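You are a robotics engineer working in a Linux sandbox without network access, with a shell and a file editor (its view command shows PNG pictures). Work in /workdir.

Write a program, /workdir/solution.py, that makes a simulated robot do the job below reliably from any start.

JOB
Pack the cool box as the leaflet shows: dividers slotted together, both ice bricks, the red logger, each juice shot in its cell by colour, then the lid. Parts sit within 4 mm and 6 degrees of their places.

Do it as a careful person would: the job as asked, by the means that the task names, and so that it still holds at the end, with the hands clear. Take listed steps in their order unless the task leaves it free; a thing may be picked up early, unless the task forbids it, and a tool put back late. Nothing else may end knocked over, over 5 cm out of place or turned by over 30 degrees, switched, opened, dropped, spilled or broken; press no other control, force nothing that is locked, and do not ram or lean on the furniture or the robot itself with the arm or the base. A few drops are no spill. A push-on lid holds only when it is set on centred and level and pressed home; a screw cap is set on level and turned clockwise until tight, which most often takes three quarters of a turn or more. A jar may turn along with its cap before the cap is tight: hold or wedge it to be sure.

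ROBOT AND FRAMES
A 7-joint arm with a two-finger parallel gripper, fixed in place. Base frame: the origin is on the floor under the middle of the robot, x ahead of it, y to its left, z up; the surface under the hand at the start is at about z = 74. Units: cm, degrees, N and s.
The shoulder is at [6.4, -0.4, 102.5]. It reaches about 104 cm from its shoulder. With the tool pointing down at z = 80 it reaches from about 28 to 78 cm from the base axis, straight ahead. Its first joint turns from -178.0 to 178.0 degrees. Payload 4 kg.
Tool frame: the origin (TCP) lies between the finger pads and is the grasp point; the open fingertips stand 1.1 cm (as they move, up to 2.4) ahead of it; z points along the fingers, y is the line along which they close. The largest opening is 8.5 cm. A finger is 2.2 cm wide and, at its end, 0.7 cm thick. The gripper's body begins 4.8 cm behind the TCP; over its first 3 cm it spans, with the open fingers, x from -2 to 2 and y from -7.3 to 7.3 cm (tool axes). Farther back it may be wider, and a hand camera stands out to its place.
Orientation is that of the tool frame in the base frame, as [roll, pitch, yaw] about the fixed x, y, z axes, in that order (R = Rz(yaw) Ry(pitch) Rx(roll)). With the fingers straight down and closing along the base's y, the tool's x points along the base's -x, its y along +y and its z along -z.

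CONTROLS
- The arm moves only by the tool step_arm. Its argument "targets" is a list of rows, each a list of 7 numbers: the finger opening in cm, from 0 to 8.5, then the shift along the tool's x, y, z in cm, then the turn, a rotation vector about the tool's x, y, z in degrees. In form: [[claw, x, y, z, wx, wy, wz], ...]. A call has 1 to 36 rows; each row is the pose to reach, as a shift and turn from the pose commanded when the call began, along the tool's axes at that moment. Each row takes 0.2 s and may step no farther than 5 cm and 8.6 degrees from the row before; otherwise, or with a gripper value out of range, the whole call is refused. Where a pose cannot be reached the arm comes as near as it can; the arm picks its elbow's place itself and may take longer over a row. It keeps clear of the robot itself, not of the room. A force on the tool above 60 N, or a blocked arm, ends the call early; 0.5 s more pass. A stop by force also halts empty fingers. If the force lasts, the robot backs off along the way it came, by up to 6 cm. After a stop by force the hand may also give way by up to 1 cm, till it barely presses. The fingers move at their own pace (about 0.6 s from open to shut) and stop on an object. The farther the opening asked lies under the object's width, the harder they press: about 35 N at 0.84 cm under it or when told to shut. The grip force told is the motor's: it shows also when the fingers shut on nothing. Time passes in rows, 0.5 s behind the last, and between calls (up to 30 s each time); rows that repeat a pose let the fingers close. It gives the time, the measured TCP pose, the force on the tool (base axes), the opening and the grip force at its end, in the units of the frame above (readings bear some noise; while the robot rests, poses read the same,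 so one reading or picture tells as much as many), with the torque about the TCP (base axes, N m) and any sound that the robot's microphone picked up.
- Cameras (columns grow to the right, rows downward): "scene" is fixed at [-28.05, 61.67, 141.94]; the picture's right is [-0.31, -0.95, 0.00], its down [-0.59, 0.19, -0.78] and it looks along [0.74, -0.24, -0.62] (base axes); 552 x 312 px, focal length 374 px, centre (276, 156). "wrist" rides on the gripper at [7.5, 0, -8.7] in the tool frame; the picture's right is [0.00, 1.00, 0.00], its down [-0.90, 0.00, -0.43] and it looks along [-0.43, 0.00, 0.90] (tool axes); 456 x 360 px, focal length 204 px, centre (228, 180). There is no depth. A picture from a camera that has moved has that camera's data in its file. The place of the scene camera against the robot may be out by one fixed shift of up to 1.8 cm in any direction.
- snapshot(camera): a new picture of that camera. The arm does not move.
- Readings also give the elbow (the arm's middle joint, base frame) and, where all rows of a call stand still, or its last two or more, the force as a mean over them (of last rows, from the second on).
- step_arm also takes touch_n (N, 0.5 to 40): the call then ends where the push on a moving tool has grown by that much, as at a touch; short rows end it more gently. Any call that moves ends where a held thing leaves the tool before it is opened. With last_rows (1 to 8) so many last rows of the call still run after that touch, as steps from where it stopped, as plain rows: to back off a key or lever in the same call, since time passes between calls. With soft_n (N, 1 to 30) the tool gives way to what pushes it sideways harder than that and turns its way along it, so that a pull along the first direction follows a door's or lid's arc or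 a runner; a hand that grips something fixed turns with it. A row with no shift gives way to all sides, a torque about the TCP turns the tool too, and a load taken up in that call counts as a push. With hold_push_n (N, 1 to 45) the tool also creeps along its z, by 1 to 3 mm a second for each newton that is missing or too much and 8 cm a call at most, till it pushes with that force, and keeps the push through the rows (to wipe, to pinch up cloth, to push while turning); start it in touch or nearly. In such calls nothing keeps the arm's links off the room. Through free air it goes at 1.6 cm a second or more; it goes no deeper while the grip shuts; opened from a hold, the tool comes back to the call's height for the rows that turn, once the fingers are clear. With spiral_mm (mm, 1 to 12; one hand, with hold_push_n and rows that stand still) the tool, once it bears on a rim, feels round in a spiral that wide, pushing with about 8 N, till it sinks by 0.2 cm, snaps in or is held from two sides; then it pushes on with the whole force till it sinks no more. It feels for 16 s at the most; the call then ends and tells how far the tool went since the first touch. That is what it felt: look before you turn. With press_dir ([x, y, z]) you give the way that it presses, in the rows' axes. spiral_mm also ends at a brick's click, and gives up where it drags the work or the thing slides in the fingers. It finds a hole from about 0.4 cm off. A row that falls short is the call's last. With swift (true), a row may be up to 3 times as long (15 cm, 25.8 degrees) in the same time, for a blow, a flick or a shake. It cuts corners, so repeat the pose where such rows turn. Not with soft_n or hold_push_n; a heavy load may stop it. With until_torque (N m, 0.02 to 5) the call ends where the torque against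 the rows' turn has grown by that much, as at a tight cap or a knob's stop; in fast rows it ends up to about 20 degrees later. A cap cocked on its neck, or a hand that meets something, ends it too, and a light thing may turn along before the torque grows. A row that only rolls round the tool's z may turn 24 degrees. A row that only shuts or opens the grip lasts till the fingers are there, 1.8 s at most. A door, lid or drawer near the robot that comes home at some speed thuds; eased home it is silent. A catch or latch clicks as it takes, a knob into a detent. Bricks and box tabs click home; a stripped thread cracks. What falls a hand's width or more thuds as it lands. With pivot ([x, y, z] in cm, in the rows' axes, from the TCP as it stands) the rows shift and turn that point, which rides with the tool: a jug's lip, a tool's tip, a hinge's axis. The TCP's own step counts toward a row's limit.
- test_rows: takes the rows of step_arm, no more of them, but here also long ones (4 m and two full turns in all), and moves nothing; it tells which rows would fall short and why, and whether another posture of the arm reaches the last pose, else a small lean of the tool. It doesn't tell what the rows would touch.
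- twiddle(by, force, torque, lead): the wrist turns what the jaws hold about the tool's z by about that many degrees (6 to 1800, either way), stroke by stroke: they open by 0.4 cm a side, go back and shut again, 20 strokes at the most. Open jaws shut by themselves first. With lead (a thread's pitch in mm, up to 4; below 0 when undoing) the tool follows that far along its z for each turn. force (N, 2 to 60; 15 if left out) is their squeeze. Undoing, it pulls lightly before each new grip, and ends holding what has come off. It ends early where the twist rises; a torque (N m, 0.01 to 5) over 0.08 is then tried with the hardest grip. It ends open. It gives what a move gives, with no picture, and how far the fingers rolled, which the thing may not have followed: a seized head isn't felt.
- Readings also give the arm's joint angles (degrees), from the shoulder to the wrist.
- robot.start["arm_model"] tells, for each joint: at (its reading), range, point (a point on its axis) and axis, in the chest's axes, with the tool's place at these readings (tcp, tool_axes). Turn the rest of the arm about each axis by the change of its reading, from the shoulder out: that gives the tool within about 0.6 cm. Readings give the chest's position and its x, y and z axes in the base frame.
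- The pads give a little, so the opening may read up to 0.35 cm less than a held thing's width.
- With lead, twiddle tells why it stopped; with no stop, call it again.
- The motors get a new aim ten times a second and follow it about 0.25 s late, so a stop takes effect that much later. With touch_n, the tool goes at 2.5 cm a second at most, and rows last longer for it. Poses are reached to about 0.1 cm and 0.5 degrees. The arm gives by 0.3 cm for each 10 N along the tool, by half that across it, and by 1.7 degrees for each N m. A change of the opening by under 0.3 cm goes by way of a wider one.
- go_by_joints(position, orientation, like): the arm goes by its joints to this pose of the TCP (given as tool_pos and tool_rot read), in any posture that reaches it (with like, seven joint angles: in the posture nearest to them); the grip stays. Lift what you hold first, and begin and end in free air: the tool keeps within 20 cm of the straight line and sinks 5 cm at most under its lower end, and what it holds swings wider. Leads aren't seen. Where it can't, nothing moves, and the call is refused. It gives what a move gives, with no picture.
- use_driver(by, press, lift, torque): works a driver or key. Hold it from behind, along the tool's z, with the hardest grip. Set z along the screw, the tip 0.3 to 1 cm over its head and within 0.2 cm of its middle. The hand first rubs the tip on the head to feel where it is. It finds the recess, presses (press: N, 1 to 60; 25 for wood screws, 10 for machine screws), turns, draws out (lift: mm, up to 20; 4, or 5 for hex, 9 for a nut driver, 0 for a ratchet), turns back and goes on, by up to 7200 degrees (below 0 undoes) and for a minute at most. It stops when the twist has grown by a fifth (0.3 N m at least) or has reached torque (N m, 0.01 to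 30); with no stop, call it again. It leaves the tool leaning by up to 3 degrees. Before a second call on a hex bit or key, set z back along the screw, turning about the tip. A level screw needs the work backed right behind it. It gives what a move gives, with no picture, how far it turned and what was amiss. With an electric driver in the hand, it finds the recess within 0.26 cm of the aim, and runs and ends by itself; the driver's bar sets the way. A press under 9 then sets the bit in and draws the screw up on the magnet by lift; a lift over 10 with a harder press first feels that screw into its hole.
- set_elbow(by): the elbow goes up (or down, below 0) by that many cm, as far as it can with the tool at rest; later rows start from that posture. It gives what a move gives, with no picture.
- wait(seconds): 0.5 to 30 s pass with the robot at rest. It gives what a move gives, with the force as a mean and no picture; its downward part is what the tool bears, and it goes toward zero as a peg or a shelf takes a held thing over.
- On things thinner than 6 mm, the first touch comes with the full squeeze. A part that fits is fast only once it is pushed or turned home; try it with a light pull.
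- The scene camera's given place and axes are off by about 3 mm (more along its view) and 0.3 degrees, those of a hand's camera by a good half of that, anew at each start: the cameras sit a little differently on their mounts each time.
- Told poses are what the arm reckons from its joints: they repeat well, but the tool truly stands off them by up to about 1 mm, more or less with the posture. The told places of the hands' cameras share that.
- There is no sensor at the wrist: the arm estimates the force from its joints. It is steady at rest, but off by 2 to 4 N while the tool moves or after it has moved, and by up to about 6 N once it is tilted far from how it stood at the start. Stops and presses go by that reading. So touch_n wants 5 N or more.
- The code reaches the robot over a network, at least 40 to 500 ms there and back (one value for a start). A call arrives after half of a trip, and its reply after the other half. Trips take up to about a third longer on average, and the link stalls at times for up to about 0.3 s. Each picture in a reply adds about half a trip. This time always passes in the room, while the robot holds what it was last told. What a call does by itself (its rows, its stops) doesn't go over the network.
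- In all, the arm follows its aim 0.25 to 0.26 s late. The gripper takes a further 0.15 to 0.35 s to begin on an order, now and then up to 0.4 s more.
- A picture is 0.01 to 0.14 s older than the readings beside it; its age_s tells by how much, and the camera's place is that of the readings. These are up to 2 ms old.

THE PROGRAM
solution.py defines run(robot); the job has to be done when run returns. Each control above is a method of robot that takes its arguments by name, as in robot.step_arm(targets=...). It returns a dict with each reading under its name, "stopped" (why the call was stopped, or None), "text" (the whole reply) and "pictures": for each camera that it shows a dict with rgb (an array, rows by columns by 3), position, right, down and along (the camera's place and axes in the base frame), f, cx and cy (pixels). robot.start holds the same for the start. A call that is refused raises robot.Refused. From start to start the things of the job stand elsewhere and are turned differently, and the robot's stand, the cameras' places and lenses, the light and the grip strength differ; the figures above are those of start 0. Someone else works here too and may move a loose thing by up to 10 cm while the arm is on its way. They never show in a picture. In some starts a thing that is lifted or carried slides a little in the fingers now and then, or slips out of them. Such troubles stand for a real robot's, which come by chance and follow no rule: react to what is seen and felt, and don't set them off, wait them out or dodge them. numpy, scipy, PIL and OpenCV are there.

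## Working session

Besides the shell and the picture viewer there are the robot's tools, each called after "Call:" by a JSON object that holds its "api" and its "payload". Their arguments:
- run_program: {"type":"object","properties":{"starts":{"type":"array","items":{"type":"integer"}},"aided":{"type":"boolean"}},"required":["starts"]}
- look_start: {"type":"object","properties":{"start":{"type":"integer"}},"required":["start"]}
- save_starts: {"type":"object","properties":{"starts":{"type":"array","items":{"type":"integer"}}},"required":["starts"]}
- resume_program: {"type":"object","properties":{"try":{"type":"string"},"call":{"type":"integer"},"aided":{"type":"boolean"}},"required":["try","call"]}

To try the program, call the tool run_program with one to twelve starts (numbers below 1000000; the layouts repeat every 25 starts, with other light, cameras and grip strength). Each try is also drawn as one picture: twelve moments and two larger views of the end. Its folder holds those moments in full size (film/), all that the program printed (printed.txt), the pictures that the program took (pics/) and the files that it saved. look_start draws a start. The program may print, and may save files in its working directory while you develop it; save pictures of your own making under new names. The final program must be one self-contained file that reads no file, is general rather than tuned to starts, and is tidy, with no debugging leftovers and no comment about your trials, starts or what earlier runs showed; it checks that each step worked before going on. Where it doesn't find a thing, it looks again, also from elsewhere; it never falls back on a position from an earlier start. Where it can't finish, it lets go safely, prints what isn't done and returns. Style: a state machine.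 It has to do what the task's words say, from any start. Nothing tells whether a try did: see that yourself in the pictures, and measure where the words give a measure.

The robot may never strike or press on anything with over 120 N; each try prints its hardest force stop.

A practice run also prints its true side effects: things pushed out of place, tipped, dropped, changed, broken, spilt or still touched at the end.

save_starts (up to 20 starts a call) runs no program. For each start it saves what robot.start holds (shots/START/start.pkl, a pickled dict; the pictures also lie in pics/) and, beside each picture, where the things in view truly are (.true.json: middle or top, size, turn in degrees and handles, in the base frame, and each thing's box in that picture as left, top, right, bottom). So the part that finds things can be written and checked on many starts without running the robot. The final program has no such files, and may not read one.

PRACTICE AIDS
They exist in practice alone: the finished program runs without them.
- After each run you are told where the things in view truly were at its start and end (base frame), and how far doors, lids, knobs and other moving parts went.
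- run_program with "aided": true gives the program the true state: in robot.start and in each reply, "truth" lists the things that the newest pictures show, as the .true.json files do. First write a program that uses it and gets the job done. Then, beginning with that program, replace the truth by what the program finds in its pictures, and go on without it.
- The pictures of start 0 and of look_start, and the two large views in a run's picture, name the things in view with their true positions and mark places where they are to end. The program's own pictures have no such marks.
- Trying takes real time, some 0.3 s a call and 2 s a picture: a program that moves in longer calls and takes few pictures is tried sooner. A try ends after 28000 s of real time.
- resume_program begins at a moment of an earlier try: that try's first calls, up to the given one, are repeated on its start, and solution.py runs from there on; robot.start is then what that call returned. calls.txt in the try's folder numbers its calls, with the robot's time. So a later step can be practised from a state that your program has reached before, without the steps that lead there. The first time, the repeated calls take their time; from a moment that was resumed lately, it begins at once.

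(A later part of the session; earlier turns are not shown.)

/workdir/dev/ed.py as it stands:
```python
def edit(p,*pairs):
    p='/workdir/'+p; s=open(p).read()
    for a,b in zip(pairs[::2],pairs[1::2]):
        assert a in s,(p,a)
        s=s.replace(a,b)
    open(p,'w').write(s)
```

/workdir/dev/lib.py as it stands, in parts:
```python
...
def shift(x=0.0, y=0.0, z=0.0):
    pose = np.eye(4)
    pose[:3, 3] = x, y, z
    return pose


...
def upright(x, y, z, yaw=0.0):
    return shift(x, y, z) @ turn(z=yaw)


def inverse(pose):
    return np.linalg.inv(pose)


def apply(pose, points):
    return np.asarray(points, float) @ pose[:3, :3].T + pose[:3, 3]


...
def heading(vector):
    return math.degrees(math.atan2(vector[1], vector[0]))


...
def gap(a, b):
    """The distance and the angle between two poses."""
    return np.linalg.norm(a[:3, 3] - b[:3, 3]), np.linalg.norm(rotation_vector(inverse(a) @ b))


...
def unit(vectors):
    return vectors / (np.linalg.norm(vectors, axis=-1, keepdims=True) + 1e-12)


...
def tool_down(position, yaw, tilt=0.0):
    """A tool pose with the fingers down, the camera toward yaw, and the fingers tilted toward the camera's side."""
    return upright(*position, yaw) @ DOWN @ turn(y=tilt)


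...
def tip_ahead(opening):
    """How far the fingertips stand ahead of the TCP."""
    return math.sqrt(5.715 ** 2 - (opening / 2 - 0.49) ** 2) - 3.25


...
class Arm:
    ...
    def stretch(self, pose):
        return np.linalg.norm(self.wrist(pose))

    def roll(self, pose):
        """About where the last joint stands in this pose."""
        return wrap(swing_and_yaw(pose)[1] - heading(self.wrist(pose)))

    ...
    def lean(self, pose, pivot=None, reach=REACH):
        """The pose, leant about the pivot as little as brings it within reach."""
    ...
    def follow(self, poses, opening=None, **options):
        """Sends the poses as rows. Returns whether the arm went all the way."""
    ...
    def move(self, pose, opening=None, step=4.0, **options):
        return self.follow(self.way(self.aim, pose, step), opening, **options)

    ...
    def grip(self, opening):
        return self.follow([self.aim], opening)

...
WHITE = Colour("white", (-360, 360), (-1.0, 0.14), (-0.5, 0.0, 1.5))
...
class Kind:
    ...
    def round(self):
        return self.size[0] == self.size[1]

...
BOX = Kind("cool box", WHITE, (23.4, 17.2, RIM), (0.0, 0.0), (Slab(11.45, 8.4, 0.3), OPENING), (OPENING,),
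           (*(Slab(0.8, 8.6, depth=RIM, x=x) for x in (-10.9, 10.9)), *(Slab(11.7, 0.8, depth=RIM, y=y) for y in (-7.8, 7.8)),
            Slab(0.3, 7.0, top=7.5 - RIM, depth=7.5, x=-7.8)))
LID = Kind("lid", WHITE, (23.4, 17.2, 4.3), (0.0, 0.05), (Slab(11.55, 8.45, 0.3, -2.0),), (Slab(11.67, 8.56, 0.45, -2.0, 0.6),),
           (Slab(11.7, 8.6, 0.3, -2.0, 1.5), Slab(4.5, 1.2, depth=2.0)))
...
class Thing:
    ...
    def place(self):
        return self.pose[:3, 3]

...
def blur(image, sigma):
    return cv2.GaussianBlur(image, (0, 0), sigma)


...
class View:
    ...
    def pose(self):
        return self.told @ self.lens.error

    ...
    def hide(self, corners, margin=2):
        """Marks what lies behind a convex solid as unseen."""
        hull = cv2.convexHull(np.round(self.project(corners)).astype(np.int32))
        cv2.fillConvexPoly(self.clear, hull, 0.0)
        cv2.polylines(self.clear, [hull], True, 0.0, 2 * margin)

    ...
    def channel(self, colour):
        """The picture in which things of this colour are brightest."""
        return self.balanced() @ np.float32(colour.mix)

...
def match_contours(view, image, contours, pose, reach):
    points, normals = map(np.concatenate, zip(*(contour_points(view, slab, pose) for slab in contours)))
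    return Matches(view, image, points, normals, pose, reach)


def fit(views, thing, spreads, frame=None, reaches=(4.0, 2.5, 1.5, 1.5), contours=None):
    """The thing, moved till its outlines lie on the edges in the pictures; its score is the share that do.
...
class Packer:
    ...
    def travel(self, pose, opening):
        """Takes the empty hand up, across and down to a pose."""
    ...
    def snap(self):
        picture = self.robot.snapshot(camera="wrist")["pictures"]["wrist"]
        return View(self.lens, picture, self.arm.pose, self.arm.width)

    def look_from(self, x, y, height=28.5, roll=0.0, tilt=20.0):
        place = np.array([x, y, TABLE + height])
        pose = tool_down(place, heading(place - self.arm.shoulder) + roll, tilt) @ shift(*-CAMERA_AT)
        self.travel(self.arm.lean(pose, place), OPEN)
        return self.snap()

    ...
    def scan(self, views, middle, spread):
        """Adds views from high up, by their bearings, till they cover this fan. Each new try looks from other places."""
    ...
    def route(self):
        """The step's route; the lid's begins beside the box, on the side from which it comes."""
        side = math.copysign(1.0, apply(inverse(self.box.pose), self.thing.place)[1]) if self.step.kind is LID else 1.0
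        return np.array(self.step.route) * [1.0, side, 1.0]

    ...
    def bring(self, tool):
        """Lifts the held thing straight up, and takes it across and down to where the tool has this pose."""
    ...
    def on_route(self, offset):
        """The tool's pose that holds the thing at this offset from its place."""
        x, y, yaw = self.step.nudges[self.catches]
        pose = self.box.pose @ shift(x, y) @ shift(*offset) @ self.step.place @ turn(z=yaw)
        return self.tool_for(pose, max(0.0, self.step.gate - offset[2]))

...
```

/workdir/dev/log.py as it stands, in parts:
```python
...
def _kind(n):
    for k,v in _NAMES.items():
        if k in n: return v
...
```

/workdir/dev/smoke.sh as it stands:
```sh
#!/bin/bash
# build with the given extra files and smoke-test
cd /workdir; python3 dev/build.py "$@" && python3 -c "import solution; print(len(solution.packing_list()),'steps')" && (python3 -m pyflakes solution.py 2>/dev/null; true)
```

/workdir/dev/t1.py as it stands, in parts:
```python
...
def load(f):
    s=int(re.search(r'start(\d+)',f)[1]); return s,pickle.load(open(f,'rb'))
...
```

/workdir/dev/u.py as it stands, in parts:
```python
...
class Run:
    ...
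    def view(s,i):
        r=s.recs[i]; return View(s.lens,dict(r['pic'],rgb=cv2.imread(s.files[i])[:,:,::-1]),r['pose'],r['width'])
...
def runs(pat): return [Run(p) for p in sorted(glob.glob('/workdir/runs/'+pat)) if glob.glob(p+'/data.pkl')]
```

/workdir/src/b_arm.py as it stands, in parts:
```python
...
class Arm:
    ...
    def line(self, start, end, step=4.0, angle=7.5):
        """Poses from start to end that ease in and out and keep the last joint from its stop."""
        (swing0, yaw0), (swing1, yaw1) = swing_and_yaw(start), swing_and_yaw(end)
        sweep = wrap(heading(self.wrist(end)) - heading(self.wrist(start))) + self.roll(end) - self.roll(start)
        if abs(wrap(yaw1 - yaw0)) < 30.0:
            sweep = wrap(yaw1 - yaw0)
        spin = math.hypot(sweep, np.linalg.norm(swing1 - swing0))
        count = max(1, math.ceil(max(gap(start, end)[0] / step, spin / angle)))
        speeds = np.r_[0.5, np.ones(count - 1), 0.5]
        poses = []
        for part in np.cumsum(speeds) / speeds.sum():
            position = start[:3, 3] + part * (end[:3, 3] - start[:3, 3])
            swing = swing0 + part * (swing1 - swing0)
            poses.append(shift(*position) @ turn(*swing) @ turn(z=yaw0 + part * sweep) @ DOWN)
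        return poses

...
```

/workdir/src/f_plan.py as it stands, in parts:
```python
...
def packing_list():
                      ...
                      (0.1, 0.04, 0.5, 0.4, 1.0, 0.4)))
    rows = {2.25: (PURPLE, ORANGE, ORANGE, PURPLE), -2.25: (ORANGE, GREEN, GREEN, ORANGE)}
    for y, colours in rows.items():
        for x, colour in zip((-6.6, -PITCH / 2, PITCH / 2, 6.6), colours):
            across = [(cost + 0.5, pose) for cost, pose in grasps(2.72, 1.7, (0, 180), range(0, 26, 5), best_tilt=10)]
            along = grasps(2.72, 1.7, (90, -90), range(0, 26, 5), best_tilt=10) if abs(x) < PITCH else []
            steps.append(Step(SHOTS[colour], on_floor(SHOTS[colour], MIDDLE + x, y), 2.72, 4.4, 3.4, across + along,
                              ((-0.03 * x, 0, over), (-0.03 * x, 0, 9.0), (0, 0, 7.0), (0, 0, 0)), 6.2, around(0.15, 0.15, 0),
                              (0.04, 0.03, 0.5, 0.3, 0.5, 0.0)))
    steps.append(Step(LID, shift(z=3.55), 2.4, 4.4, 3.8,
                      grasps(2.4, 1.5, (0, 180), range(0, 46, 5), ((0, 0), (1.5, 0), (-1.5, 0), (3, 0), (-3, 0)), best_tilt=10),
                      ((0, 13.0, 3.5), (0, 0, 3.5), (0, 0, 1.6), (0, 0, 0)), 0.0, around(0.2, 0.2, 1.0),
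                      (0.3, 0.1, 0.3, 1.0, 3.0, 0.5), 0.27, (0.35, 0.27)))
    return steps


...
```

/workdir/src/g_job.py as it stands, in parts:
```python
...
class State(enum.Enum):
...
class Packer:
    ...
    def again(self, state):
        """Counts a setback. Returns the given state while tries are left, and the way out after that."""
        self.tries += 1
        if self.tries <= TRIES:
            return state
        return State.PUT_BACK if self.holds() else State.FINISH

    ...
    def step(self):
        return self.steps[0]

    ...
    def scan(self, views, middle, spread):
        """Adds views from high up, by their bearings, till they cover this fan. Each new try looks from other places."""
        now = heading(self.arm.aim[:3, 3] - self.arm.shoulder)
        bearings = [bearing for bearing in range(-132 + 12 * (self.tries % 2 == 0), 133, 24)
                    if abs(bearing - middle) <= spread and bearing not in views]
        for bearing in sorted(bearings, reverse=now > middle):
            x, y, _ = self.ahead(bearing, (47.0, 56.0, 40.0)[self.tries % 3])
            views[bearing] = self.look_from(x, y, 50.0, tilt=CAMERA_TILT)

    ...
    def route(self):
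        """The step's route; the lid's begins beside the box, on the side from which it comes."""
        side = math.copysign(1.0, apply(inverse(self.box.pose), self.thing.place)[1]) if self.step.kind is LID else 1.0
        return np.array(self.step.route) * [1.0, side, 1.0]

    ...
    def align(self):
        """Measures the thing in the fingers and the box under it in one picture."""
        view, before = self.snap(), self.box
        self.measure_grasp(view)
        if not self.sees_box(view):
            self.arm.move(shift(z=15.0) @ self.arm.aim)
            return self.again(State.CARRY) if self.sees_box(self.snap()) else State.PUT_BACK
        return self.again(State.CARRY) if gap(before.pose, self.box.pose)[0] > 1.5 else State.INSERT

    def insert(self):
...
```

```bash
cd /workdir/runs && for f in 01[789]*/log.txt 02*/log.txt; do grep -H -B1 -A1 "held thing left" $f | grep -E "CARRY|held thing|heard|INSERT|ALIGN|LEVEL" | cut -c1-130 | sed 's/stopped in//; s/the held thing left the tool; the command//; s/log.txt//' | tr '\n' ' ' ; grep -q "held thing left" $f && echo; done; python3 - <<'E'
import re,glob,collections,numpy as np
np.set_printoptions(precision=2,suppress=True,linewidth=200)
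D=collections.defaultdict(list)
for f in sorted(glob.glob('02[34]*/log.txt')):
    for l in open(f):
        m=re.match(r'\s+final (\d+) \[(.*?)\]',l)
        if m: D[int(m[1])].append([float(x) for x in m[2].split()])
for k in sorted(D):
    a=np.array(D[k]); print(k,len(a),'mean',a.mean(0),'sd',a.std(0),'max',np.linalg.norm(a,axis=1).max().round(2))
E
```

```text
017_start14/-CARRY 8 orange juice shot call 204 t 408.4 017_start14/:    call 205  row 10: ed pose is now the measured on [-3.1  017_start14/:    extra 205 {' row 10': 'ed pose is now the measured one' 017_start14/-CARRY 8 orange juice shot call 228 t 453.4 017_start14/:    call 229  row 8: ed pose is now the measured one [-2.6  017_start14/:    extra 229 {' row 8': 'ed pose is now the measured one'} 
019_start0/-CARRY 9 orange juice shot call 227 t 445.6 019_start0/:    call 228  row 8: ed pose is now the measured one [1.1 0. 
019_start1/-CARRY 0 long divider call 26 t 68.3 019_start1/:    call 27  row 10: ed pose is now the measured on [ 0.6 -0 
021_start2/-CARRY 1 short divider call 74 t 155.1 021_start2/:    call 75  row 7: e [-0.5  0.7  0. ] 0.0  021_start2/-CARRY 1 short divider call 88 t 178.6 021_start2/:    call 89  row 9: e [ 1.1 -0.5  0.8] 0.0  
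023_start17/-CARRY 11 orange juice shot call 275 t 617.1 023_start17/:    call 276  row 12:  [-0.8  3.   0.6] 0.0  023_start17/-    extra 276 {'heard': 'thud'} 
023_start9/-CARRY 0 long divider call 26 t 69.9 023_start9/:    call 27  row 9: e [ 1.4 -0.1  0.1] 0.0  
024_start102/-CARRY 0 long divider call 25 t 56.6 024_start102/:    call 26  row 9: e [-0.6 -0.4  0.3] 0.0  024_start102/-CARRY 8 orange juice shot call 213 t 424.7 024_start102/:    call 214  row 8: e [ 1.6 -1.5  0.3] 0.0  
024_start106/-CARRY 2 short divider call 71 t 147.8 024_start106/:    call 72  row 18:  [ 3.1 -1.7 -1.1] 0.0  024_start106/-CARRY 11 orange juice shot call 285 t 524.3 024_start106/:    call 286  row 8: e [0.5 0.  1.8] 0.0  
024_start123/-CARRY 1 short divider call 49 t 114.3 024_start123/:    call 50  row 16:  [ 1.2 -0.7  0.1] 0.0  024_start123/-    extra 50 {'heard': 'thud'} 
0 23 mean [0.   0.03 0.  ] sd [0.06 0.05 0.  ] max 0.15
1 23 mean [0.   0.03 0.  ] sd [0.05 0.05 0.  ] max 0.18
2 23 mean [0.06 0.02 0.  ] sd [0.06 0.04 0.  ] max 0.24
3 23 mean [-0.03  0.03  0.  ] sd [0.05 0.07 0.  ] max 0.16
4 23 mean [0.   0.03 0.  ] sd [0.09 0.06 0.  ] max 0.2
5 23 mean [ 0.03 -0.04  0.  ] sd [0.11 0.06 0.  ] max 0.26
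6 23 mean [ 0.01 -0.    0.  ] sd [0.07 0.07 0.  ] max 0.16
7 17 mean [-0.01 -0.03 -0.05] sd [0.1  0.08 0.  ] max 0.29
8 23 mean [-0.03  0.1  -0.05] sd [0.05 0.11 0.  ] max 0.35
9 23 mean [ 0.    0.08 -0.05] sd [0.09 0.11 0.  ] max 0.3
10 6 mean [ 0.05  0.05 -0.05] sd [0.11 0.08 0.  ] max 0.25
11 23 mean [-0.05 -0.04 -0.05] sd [0.11 0.07 0.  ] max 0.22
12 23 mean [-0.01 -0.01 -0.05] sd [0.06 0.17 0.  ] max 0.36
13 23 mean [ 0.01 -0.02 -0.05] sd [0.07 0.13 0.  ] max 0.4
14 23 mean [-0.03 -0.02 -0.05] sd [0.1  0.08 0.  ] max 0.26
```

```bash
cd /workdir/runs && sed -n '/^AIM 4/,/^CHOOSE 5/p' 024_start114/log.txt | grep -v search | cut -c1-150 | head -42
```

```text
AIM 4 ice brick call 105 t 215.7
      fit ice brick 0.98 d[ 0.09 -0.02  0.05][ 0.   0.  -0.6] err[0.07 0.05 0.05] yaw-0.1 tilt0.0/0
      fit ice brick 0.96 d[-0.    0.01  0.  ][0. 0. 0.] err[0.07 0.06 0.05] yaw-0.1 tilt0.0/0
PICK 4 ice brick call 109 t 221.8
    width 1.67 tilt 15 roll 24 lean 0.1
CARRY 4 ice brick call 112 t 226.8
ALIGN 4 ice brick call 113 t 232.3
      fit ice brick 0.95 d[-0.02 -0.09 -0.11][ 0.73  0.29 -0.19] err[ 0.04 -0.01 -0.06] yaw-0.5 tilt9.1/9
      fit ice brick 0.94 d[-0.03 -0.09 -0.12][ 0.74  0.27 -0.18] err[ 0.03 -0.01 -0.06] yaw-0.5 tilt9.1/9
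      fit cool box 1.00 d[-0.02  0.02 -0.  ][0.   0.   0.05] err[ 0.06 -0.08 -0.  ] yaw-0.2 tilt0.0/0
    slide [ 0.03  0.04 -0.01] -0.5
    held err[ 0.05 -0.01 -0.05] yaw-0.5 tilt9.1/9 w 1.67
INSERT 4 ice brick call 114 t 232.3
    left 0.29 [3.5 0.6 3.2] lean 4.8
RELEASE 4 ice brick call 119 t 243.8
CHECK 4 ice brick call 121 t 246.9
      fit cool box 1.00 d[-0.08  0.05 -0.  ][0.  0.  0.3] err[ 0.05 -0.1  -0.  ] yaw0.1 tilt0.0/0
      fit ice brick 0.63 d[-0.01  0.14 -0.13][ 0.  -0.   0.6] err[ 0.   -0.07 -0.13] yaw0.3 tilt0.0/0
    seen 4 [-0.35 -0.01 -0.13] 0.1
    placed err[0.32 0.04 0.  ] yaw0.0 tilt0.0/0
RESEAT 4 ice brick call 126 t 254.0
PICK 4 ice brick call 127 t 259.1
    width 1.72 tilt 15 roll 97 lean 4.8
CARRY 4 ice brick call 130 t 264.2
ALIGN 4 ice brick call 131 t 267.2
      fit ice brick 0.91 d[-0.11  0.07  0.08][0.49 1.97 0.26] err[-0.02 -0.08 -0.07] yaw0.2 tilt7.3/6
      fit ice brick 0.92 d[-0.06  0.08  0.09][0.46 2.47 0.14] err[-0.01 -0.08 -0.07] yaw0.0 tilt6.8/6
      fit cool box 1.00 d[-0.09  0.06 -0.  ][0.   0.   0.08] err[ 0.1  -0.05 -0.  ] yaw0.2 tilt0.0/0
    slide [ 0.12 -0.02  0.02] 1.5
    held err[-0.01 -0.08 -0.08] yaw0.2 tilt7.3/6 w 1.67
INSERT 4 ice brick call 132 t 267.2
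    left 0.26 [2.5 0.8 3.1] lean 3.2
RELEASE 4 ice brick call 137 t 278.9
CHECK 4 ice brick call 139 t 281.7
      fit cool box 0.98 d[-0.03  0.05 -0.  ][ 0.    0.   -0.17] err[ 0.08  0.01 -0.  ] yaw0.0 tilt0.0/0
      fit ice brick 0.63 d[ 0.02  0.14 -0.09][ 0.   -0.    0.64] err[ 0.07 -0.11 -0.09] yaw0.2 tilt0.0/0
    seen 4 [-0.32 -0.02 -0.09] 0.2
    placed err[ 0.31 -0.1   0.  ] yaw0.0 tilt0.0/0
CHOOSE 5 ice brick call 144 t 288.8
```

```bash
cd /workdir/dev && cat t2.py | head -40; cat sh.py; cat > v1.py <<'E'
from u import *
ims=[]
for name,call in (('024_start102',379),('024_start102',393),('024_start104',385),('024_start104',392)):
    R=runs(name)[0]; i=[k for k,r in enumerate(R.recs) if r['call']==call][0]; r=R.recs[i]; v=R.view(i)
    held=r['pose']@inverse(r['grasp']); v.hide(apply(held,LID.corners),4)
    b=fit([v],Thing(BOX,r['box']),[0.4,0.4,0,0,0,1.5],reaches=(7.0,4.0,2.5,1.5,1.5))
    m=match_contours(v,blur(v.channel(WHITE),.6),BOX.contours,b.pose,1.5)
    im=cv2.resize((v.rgb*(0.6+0.4*v.clear[...,None])).astype(np.uint8),None,fx=1.5,fy=1.5)
    for e in m.edges: cv2.circle(im,tuple(((e+.5)*1.5).astype(int)),1,(255,0,0),-1)
    ims.append(im); print(b.score,m.sought)
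cv2.imwrite('../view/a.png',np.vstack([np.hstack(ims[:2]),np.hstack(ims[2:])])[:,:,::-1])
E
python3 v1.py
```

```text
from t1 import *
K=dict(long=LONG_CARD,short=SHORT_CARD,brick=BRICK,logger=LOGGER,shot=SHOTS[ORANGE],lid=LID)
def zoom(v,c,half,sc,polys=(),dots=(),txt='',gamma=.7):
    x0,y0=np.round(np.array(c)-half).astype(int); M=np.array([[sc,0,(-x0+.5)*sc-.5],[0,sc,(-y0+.5)*sc-.5]],float); n=int(2*half*sc)
    im=cv2.warpAffine((255*(v.rgb[:,:,::-1]/255)**gamma).astype('u1'),M,(n,n),flags=cv2.INTER_CUBIC)
    for p in polys: cv2.polylines(im,[np.round((p@M[:,:2].T+M[:,2])*16).astype('i4')],True,(0,255,0),1,cv2.LINE_AA,4)
    for p,col in dots:
        for u in p: cv2.circle(im,tuple(np.round((u@M[:,:2].T+M[:,2])*16).astype(int)),20,col,-1,cv2.LINE_AA,4)
    cv2.putText(im,txt,(3,14),0,.5,(0,255,255),1); return im
def hull(v,P): u=v.project(P).astype('f'); return cv2.convexHull(u)[:,0]
def grid(ims,cols):
    ims=list(ims)
    while len(ims)%cols: ims.append(ims[0]*0)
    cv2.imwrite('/workdir/view/a.png',np.vstack([np.hstack(ims[i:i+cols]) for i in range(0,len(ims),cols)]))
if __name__=='__main__':
    s,d=load('../runs/011_start7/data.pkl'); L=lens_of(s); ims=[]
    for i,half,sc in((27,130,1.8),(28,130,1.8),(37,58.5,4),(38,58.5,4),(47,58.5,4),(48,58.5,4),(77,130,1.8),(46,58.5,4)):
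        r=d['recs'][i]; v=View(L,r['pic'],r['pose'],r['width']); k=K[r['name'].split('_')[0]]; O=r['O'] if 'hover' not in r['name'] else r['pose']@inverse(r['G'])
        ims.append(zoom(v,v.project(apply(O,[0,0,-2])),half,sc,[hull(v,apply(O,slab_corners(x))) for x in k.solids],txt=r['name']))
    for i in(6,8,28,38):
        r=d['recs'][i]; v=View(L,r['pic'],r['pose'],r['width'])
        ims.append(zoom(v,[117,243],117,2,[hull(v,apply(v.tool,x)) for x in hand_solids(v.opening)],txt=r['name'],gamma=.5))
    grid(ims,4)
import sys,pickle,cv2,numpy as np,re,glob
# sh.py run regex cols scale [max] [skip]   (matches "call:step:state")
R=glob.glob(f'/workdir/runs/{sys.argv[1]}*')[0]; d=pickle.load(open(R+'/data.pkl','rb')); cols=int(sys.argv[3]); sc=float(sys.argv[4]); ims=[]
for i,r in enumerate(d['recs']):
    n=f"{r.get('call',i)}:{r.get('step','')}:{r['name']}"
    if re.search(sys.argv[2],n):
        im=r['pic']['rgb'][:,:,::-1] if 'rgb' in r['pic'] else cv2.imread(sorted(glob.glob(R+'/pics/*_wrist.png'),key=lambda f:int(f.split('/')[-1].split('_')[0]))[i+1])
        im=cv2.resize(im,None,fx=sc,fy=sc,interpolation=cv2.INTER_CUBIC if sc>1 else cv2.INTER_AREA).copy(); cv2.putText(im,n,(5,15),0,.5,(0,255,255),1); ims.append(im)
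k=int(sys.argv[6]) if len(sys.argv)>6 else 0
ims=ims[k:k+(int(sys.argv[5]) if len(sys.argv)>5 else 16)]
while len(ims)%cols: ims.append(ims[0]*0)
cv2.imwrite('/workdir/view/a.png',np.vstack([np.hstack(ims[i:i+cols]) for i in range(0,len(ims),cols)]))
0.9326923076923077 104
0.9158878504672897 107
0.9024390243902439 41
0.825 40
```

View /workdir/view/a.png

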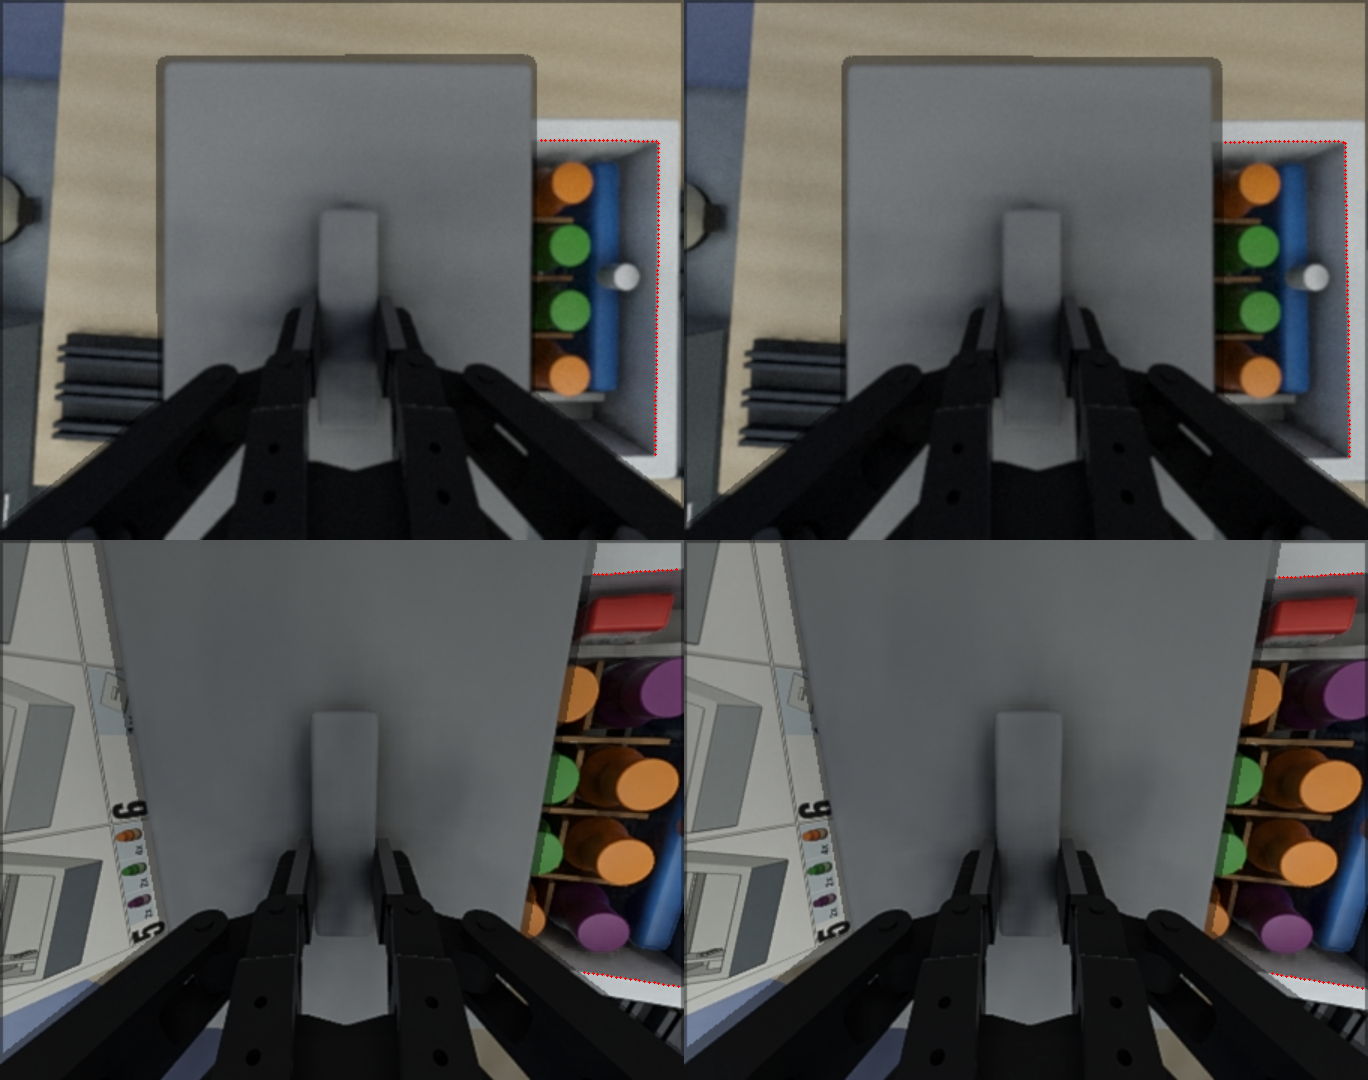

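```bash
cd /workdir/dev && cat ed.py build.py && python3 - <<'E'
from ed import edit
edit('../src/g_job.py',
'''        """The step's route; the lid's begins beside the box, on the side from which it comes."""
        side = math.copysign(1.0, apply(inverse(self.box.pose), self.thing.place)[1]) if self.step.kind is LID else 1.0
''','''        """The step's route; the lid's begins beside the box, on the robot's side."""
        side = math.copysign(1.0, apply(inverse(self.box.pose), self.arm.shoulder)[1]) if self.step.kind is LID else 1.0
''',
'''        return self.again(State.CARRY) if gap(before.pose, self.box.pose)[0] > 1.5 else State.INSERT
''','''        moved, turned = gap(before.pose, self.box.pose)
        if self.step.kind is LID and moved < 0.8 and turned < 3.0:
            self.box = before   # the little that shows beside the lid only tells that the box has stayed
        return self.again(State.CARRY) if moved > 1.5 else State.INSERT
''',
"(47.0, 56.0, 40.0)","(47.0, 56.0, 51.0)")
edit('../src/b_arm.py',
'''        poses = []
        for part in np.cumsum(speeds) / speeds.sum():
            position = start[:3, 3] + part * (end[:3, 3] - start[:3, 3])
''','''        berth = min(42.0, *(np.linalg.norm((pose[:3, 3] - self.shoulder)[:2]) - 1.0 for pose in (start, end)))
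        poses = []
        for part in np.cumsum(speeds) / speeds.sum():
            position = start[:3, 3] + part * (end[:3, 3] - start[:3, 3])
            outward = (position - self.shoulder) * [1.0, 1.0, 0.0]
            position += unit(outward) * max(0.0, berth - np.linalg.norm(outward))
''',
'''"""Poses from start to end that ease in and out and keep the last joint from its stop."""''',
'''"""Poses from start to end that ease in and out, keep away from the robot, and keep the last joint from its stop."""''')
edit('../src/f_plan.py',"(0.04, 0.03, 0.5, 0.3, 0.5, 0.0)))","(0.04, 0.03, 0.5, 0.3, 0.5, 0.0), limits=(0.37, 0.8)))")
E
python3 - <<'E'
import pickle
for n in ('021_start2','024_start123'):
    d=pickle.load(open(f'/workdir/runs/{n}/data.pkl','rb'))
    print([ (c['call'],c['state'],c['step']) for c in d['cps']][12:50])
    for r in d['recs'][::-1]:
        T=[u for u in r['truth'] if 'short' in u['name'] and u['tilt']>20 or 'rack' in u['name']]
        if len(T)>1: print(T); break
E
```

```text
def edit(p,*pairs):
    p='/workdir/'+p; s=open(p).read()
    for a,b in zip(pairs[::2],pairs[1::2]):
        assert a in s,(p,a)
        s=s.replace(a,b)
    open(p,'w').write(s)
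import sys,glob
src=''.join(open(f).read() for f in sorted(glob.glob('/workdir/src/*.py')))
open('/workdir/dev/lib.py','w').write(src)
extra=''.join('\n\n'+open('/workdir/dev/'+f).read() for f in sys.argv[1:])
open('/workdir/solution.py','w').write(src+extra)
[(45, 'LEVEL', 0), (50, 'CARRY', 0), (51, 'CARRY', 0), (52, 'ALIGN', 0), (53, 'INSERT', 0), (58, 'RELEASE', 0), (60, 'CHECK', 0), (65, 'CHOOSE', 1), (65, 'LOCATE', 1), (67, 'AIM', 1), (71, 'PICK', 1), (74, 'CARRY', 1), (75, 'LOCATE', 1), (81, 'AIM', 1), (85, 'PICK', 1), (88, 'CARRY', 1), (89, 'LOCATE', 1), (91, 'AIM', 1), (95, 'PICK', 1), (98, 'CARRY', 1), (99, 'ALIGN', 1), (100, 'INSERT', 1), (104, 'LEVEL', 1), (109, 'CARRY', 1), (110, 'ALIGN', 1), (111, 'INSERT', 1), (114, 'RELEASE', 1), (116, 'CHECK', 1), (121, 'CHOOSE', 2), (121, 'LOCATE', 2), (123, 'AIM', 2), (127, 'PICK', 2), (130, 'CARRY', 2), (131, 'ALIGN', 2), (132, 'INSERT', 2), (136, 'LEVEL', 2), (141, 'CARRY', 2), (142, 'ALIGN', 2)]
[(42, 'AIM', 1), (46, 'PICK', 1), (49, 'CARRY', 1), (50, 'LOCATE', 1), (55, 'AIM', 1), (59, 'PICK', 1), (63, 'LOCATE', 1), (69, 'AIM', 1), (73, 'PICK', 1), (76, 'CARRY', 1), (78, 'ALIGN', 1), (79, 'INSERT', 1), (82, 'RELEASE', 1), (84, 'CHECK', 1), (89, 'CHOOSE', 2), (89, 'LOCATE', 2), (94, 'AIM', 2), (98, 'PICK', 2), (101, 'CARRY', 2), (103, 'ALIGN', 2), (104, 'INSERT', 2), (107, 'RELEASE', 2), (109, 'CHECK', 2), (114, 'CHOOSE', 3), (114, 'LOCATE', 3), (116, 'SURVEY', 3), (127, 'CHOOSE', 3), (127, 'SURVEY', 3), (150, 'CHOOSE', 3), (150, 'SURVEY', 3), (166, 'CHOOSE', 3), (166, 'SURVEY', 3), (184, 'CHOOSE', 3), (184, 'SURVEY', 3), (204, 'CHOOSE', 3), (204, 'SURVEY', 3), (222, 'CHOOSE', 3), (222, 'SURVEY', 3)]Traceback (most recent call last):
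  File "<stdin>", line 2, in <module>
  File "/workdir/dev/ed.py", line 2, in edit
    p='/workdir/'+p; s=open(p).read()
                       ~~~~^^^
FileNotFoundError: [Errno 2] No such file or directory: '/workdir/../src/g_job.py'
```

```bash
cd /workdir/dev && python3 - <<'E'
from ed import edit
edit('src/g_job.py',
'''        """The step's route; the lid's begins beside the box, on the side from which it comes."""
        side = math.copysign(1.0, apply(inverse(self.box.pose), self.thing.place)[1]) if self.step.kind is LID else 1.0
''','''        """The step's route; the lid's begins beside the box, on the robot's side."""
        side = math.copysign(1.0, apply(inverse(self.box.pose), self.arm.shoulder)[1]) if self.step.kind is LID else 1.0
''',
'''        return self.again(State.CARRY) if gap(before.pose, self.box.pose)[0] > 1.5 else State.INSERT
''','''        moved, turned = gap(before.pose, self.box.pose)
        if self.step.kind is LID and moved < 0.8 and turned < 3.0:
            self.box = before   # the little that shows beside the lid only tells that the box has stayed
        return self.again(State.CARRY) if moved > 1.5 else State.INSERT
''',
"(47.0, 56.0, 40.0)","(47.0, 56.0, 51.0)")
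edit('src/b_arm.py',
'''        poses = []
        for part in np.cumsum(speeds) / speeds.sum():
            position = start[:3, 3] + part * (end[:3, 3] - start[:3, 3])
''','''        berth = min(42.0, *(np.linalg.norm((pose[:3, 3] - self.shoulder)[:2]) - 1.0 for pose in (start, end)))
        poses = []
        for part in np.cumsum(speeds) / speeds.sum():
            position = start[:3, 3] + part * (end[:3, 3] - start[:3, 3])
            outward = (position - self.shoulder) * [1.0, 1.0, 0.0]
            position += unit(outward) * max(0.0, berth - np.linalg.norm(outward))
''',
'''"""Poses from start to end that ease in and out and keep the last joint from its stop."""''',
'''"""Poses from start to end that ease in and out, keep away from the robot, and keep the last joint from its stop."""''')
edit('src/f_plan.py',"(0.04, 0.03, 0.5, 0.3, 0.5, 0.0)))","(0.04, 0.03, 0.5, 0.3, 0.5, 0.0), limits=(0.37, 0.8)))")
E
python3 - <<'E'
import pickle
for n in ('021_start2','024_start123'):
    d=pickle.load(open(f'/workdir/runs/{n}/data.pkl','rb'))
    seen=set()
    for r in d['recs'][::-1]:
        for u in r['truth']:
            if ('short' in u['name'] and u['tilt']>20 or 'rack' in u['name']) and u['name'] not in seen: print(n,r['call'],u); seen.add(u['name'])
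E
python3 sh.py 021_start2 '^91:' 1 1.5; cp ../view/a.png ../view/b.png; python3 sh.py 024_start123 '^(52|54|57|116):' 2 1.5
```

```text
021_start2 151 {'name': 'short card divider', 'centre': [17.8, 69.1, 76.3], 'size': [8.5, 0.3, 6.2], 'yaw': -71.0, 'tilt': 90, 'foot_top_z': [76.2, 76.5]}
024_start123 259 {'name': 'short card divider', 'centre': [12.8, 59.9, 75.7], 'size': [8.5, 0.3, 6.2], 'yaw': -49.0, 'tilt': 120, 'foot_top_z': [74.0, 77.4]}
```

View /workdir/view/a.png

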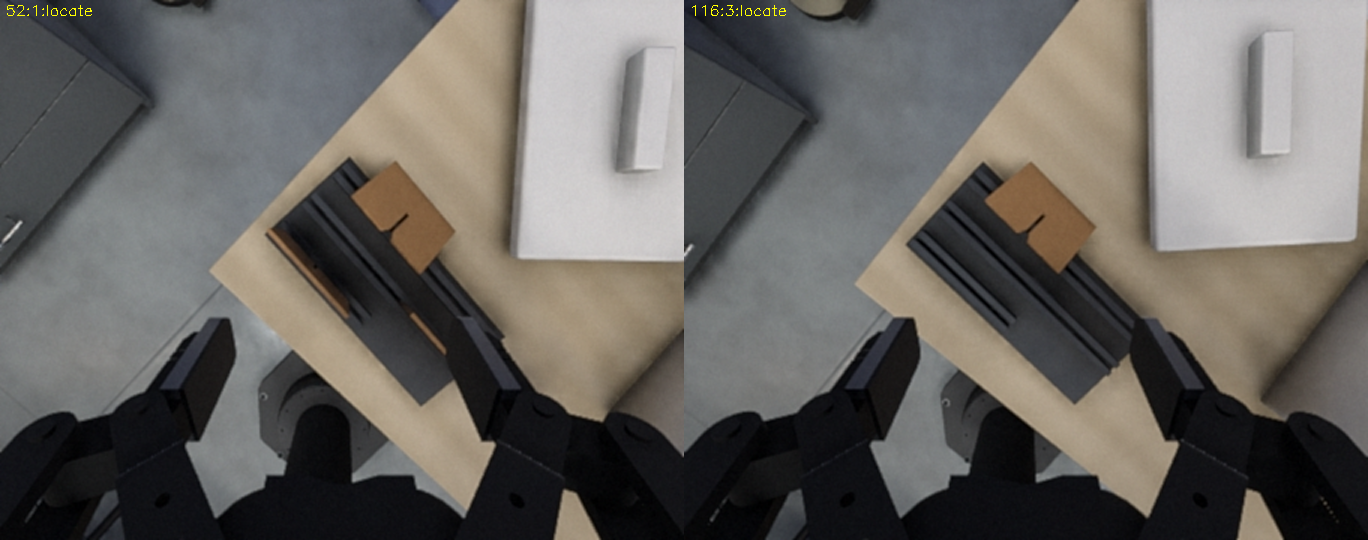

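View /workdir/view/b.png

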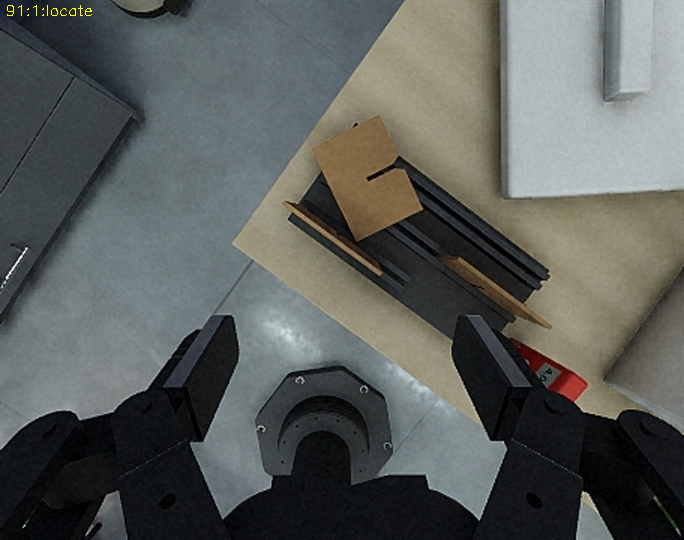

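```bash
cd /workdir/dev && python3 - <<'E'
import pickle
d=pickle.load(open(f'/workdir/runs/021_start2/data.pkl','rb'))
print([ (c['call'],c['state'],c['step']) for c in d['cps']][-6:], d['cps'][-1]['box'][1][:3,3])
E
cat > inj3.py <<'E'
RESUME=('021_start2',147)
def inject(p,state,k,S):
    arm=p.arm
    def show(txt):
        p.snap(); C=[u for u in S['truth'] if 'short' in u['name'] and u['tilt']>20]
        print(txt,'tcp',arm.pose[:3,3],'w',arm.width,'ff',S['last']['finger_force'],arm.force,C and {k:v for k,v in C[0].items() if k not in('name',)})
    top=76.5
    pose=tool_down([17.8,69.1,top-0.45+tip_ahead(6.2)],-71.0+180)
    print(arm.roll(pose),arm.stretch(pose))
    p.travel(arm.lean(shift(z=5)@pose),7.4); show('over')
    arm.move(arm.lean(pose),step=.4,touch_n=6.0); show('down')
    for w in (6.8,6.45,6.1):
        arm.follow([arm.aim]*3,w); show(w)
    arm.move(arm.lean(shift(z=6)@pose),step=1.0); show('up')
    for w in (5.75,5.4,0.0):
        arm.follow([arm.aim]*3,w); show(w)
    return State.FINISH
E
./smoke.sh log.py inj3.py
```

```text
[(136, 'LEVEL', 2), (141, 'CARRY', 2), (142, 'ALIGN', 2), (143, 'INSERT', 2), (146, 'RELEASE', 2), (148, 'CHECK', 2)] [51.90229649 51.52304001 85.39998153]
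16 steps
```

```bash
cd /workdir/dev && sed -i 's/,147)/,148)/' inj3.py && ./smoke.sh log.py inj3.py
```

```text
16 steps
```

Call:
{"api": "resume_program", "payload": {"try": "021_start2", "call": 148, "aided": true}}

```text
start 2: the program ran to its end; ended at 332 s after 20 calls; force stops 0; side effects: none; picture: runs/025_start2/film.png
truly, at the start (base frame, cm): white cool box middle [51.4, 51.3, 79.7], turned 48.0 degrees; white foam lid middle [39.2, 77.0, 76.1], turned 85.0 degrees; long card divider middle [24.8, 65.8, 77.9], turned -45.0 degrees; short card divider middle [18.2, 67.3, 77.9], turned -45.0 degrees; short card divider middle [26.3, 59.3, 77.9], turned -45.0 degrees; short card divider middle [15.7, 64.8, 77.9], turned -45.0 degrees; red temperature logger middle [29.1, 51.6, 78.1], turned -136.0 degrees; blue ice brick middle [70.7, 35.1, 78.8], turned -45.0 degrees; blue ice brick middle [75.0, 39.3, 78.8], turned -45.0 degrees; orange juice shot middle [63.5, 31.8, 78.6], turned -45.0 degrees; green juice shot middle [44.0, 32.4, 78.2], turned -84.0 degrees; green juice shot middle [67.5, 27.9, 78.6], turned 29.0 degrees; orange juice shot middle [56.3, 18.5, 78.2], turned 72.0 degrees; purple juice shot middle [58.4, 26.7, 78.6], turned 103.0 degrees; orange juice shot middle [62.4, 22.8, 78.6], turned 140.0 degrees; orange juice shot middle [59.5, 35.8, 78.6], turned 177.0 degrees
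truly, at the end (base frame, cm): white cool box middle [47.4, 47.7, 80.5], turned -26.0 degrees; white foam lid middle [39.2, 77.0, 76.1], turned 85.0 degrees; long card divider middle [48.7, 47.1, 79.6], turned 154.0 degrees; short card divider middle [15.9, 64.9, 77.9], turned -45.0 degrees; red temperature logger middle [29.1, 51.6, 78.1], turned -136.0 degrees; blue ice brick middle [70.7, 35.1, 78.8], turned -45.0 degrees; blue ice brick middle [75.0, 39.3, 78.8], turned -45.0 degrees; orange juice shot middle [63.5, 31.8, 78.6], turned -45.0 degrees; green juice shot middle [44.0, 32.4, 78.2], turned -84.0 degrees; green juice shot middle [67.5, 27.9, 78.6], turned 29.0 degrees; orange juice shot middle [56.3, 18.5, 78.2], turned 72.0 degrees; purple juice shot middle [58.4, 26.7, 78.6], turned 103.0 degrees; orange juice shot middle [62.4, 22.8, 78.6], turned 140.0 degrees; orange juice shot middle [56.2, 30.5, 76.3], turned 150.0 degrees; purple juice shot middle [72.8, 25.0, 78.6], turned -53.0 degrees; black divider rack middle [22.3, 63.3, 75.1], turned -45.0 degrees
28.69075163837519 70.38588021537839
over tcp [17.9  69.09 82.82] w 7.49 ff 0.1 [ 1.1  1.8 -0.1] []
down tcp [17.94 69.22 81.86] w 7.49 ff 0.0 [1.3 0.8 0.8] []
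6.8 tcp [17.81 69.19 82.04] w 6.78 ff 1.2 [-0.6  1.9  3.1] []
6.45 tcp [17.73 69.14 82.12] w 6.56 ff 1.0 [-1.3  2.7  3.7] []
6.1 tcp [17.71 69.16 82.19] w 6.21 ff 1.8 [-0.3  1.8  5.1] []
up tcp [17.79 69.09 83.93] w 6.14 ff 0.1 [-0.5  0.7  0.3] []
5.75 tcp [17.8  69.08 83.86] w 5.73 ff 0.0 [-0.5  0.6  0.4] []
5.4 tcp [17.8  69.08 83.86] w 5.41 ff 0.0 [-0.4  1.   0.5] []
0.0 tcp [17.81 69.08 83.86] w 0.0 ff 23.7 [-0.4  1.   0.6] []
Not done: short divider, short divider, ice brick, ice brick, logger, purple juice shot, orange juice shot, orange juice shot, purple juice shot, orange juice shot, green juice shot, green juice shot, orange juice shot, lid
notes | t 332.4 calls 168 fmax 5
```

View /workdir/runs/025_start2/film.png

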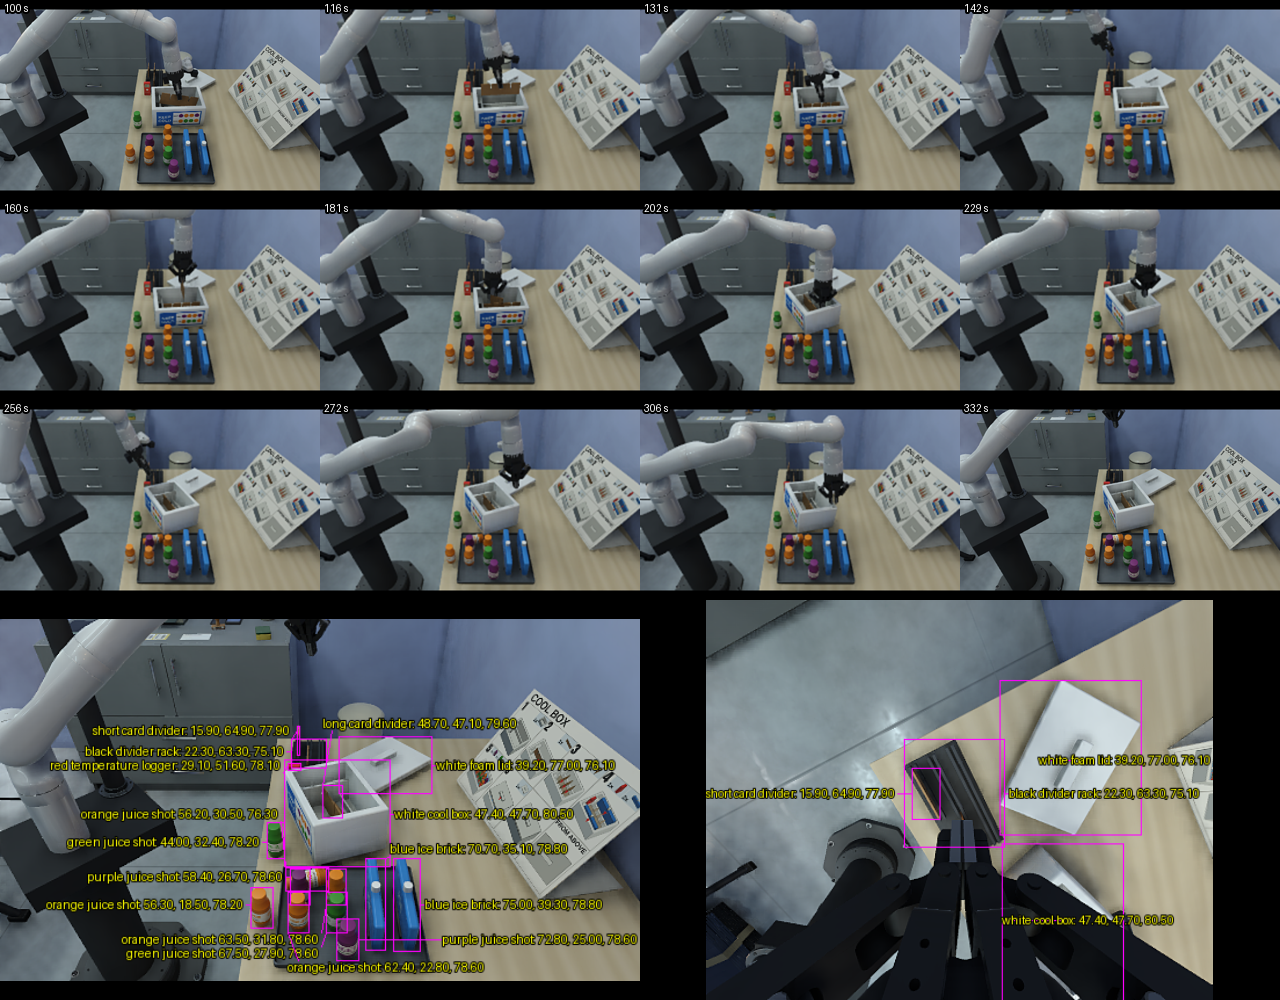

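```bash
cd /workdir/dev && cat > inj4.py <<'E'
import random
def drop_in_carry(p,n):
    arm=p.arm; real=arm.robot
    class Once:
        Refused=real.Refused
        def step_arm(self,targets,**k):
            arm.robot=real
            rows=[[r[0] if i<n else p.step.width+1.0,*r[1:]] for i,r in enumerate(targets[:n+4])]
            r=real.step_arm(targets=rows,**k); return dict(r,stopped='dropped')
    arm.robot=Once(); p.bring(p.on_route(p.route[0])); arm.grip(0.0)
def inject(p,state,k,S):
    if 'plan' not in S:
        S['plan']=[0,4,6,7,8,9] if random.random()<.3 else [1,2,3,4,8,12]; S['keep']=[0] if 1 in S['plan'] else []
    while state is State.CHOOSE and p.steps and 16-len(p.steps) not in S['plan']+S['keep']: p.steps.pop(0)
    if state is State.CARRY and k in S['plan']:
        n=random.randint(4,13 if k<4 else 10); kind=p.step.kind
        drop_in_carry(p,n); at=p.arm.pose[:3,3]
        S['state']='first'; p.look_from(*p.thing.place[:2],40.0)
        T=[u for u in S['truth'] if _kind(u['name']) is kind and not any(np.linalg.norm((t.place-u['centre'])[:2])<2.0 and u['tilt']<3 for t in p.things if t.kind is kind)
           and not any(np.linalg.norm(np.subtract(u['centre'],c))<.5 for c in S['known'])]
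        if T:
            u=min(T,key=lambda u:np.linalg.norm((u['centre']-at)[:2])); S['known'].append(u['centre'])
            print(k,'n',n,'off',round(np.linalg.norm((u['centre']-p.thing.place)[:2]),1),'tilt',u['tilt'],'z',u['foot_top_z'],end=' | ')
            if u['tilt']>3:
                S['state']='fallen'; b=heading(u['centre']-p.arm.shoulder)
                for d in((-9,0),(0,9),(4,0),(0,-9)): p.look_from(*apply(upright(*u['centre'],b),[*d,0])[:2],28.5)
        else: print(k,'n',n,'gone',end=' | ')
        p.steps.pop(0); p.tries=0
        while p.steps and 16-len(p.steps) not in S['plan']: p.steps.pop(0)
        if not p.steps:
            S['state']='rescan'; p.scan({},heading(p.box.place-p.arm.shoulder),58.0); return State.FINISH
        return State.CHOOSE
    return state
E
./smoke.sh log.py inj4.py
```

```text
16 steps
```

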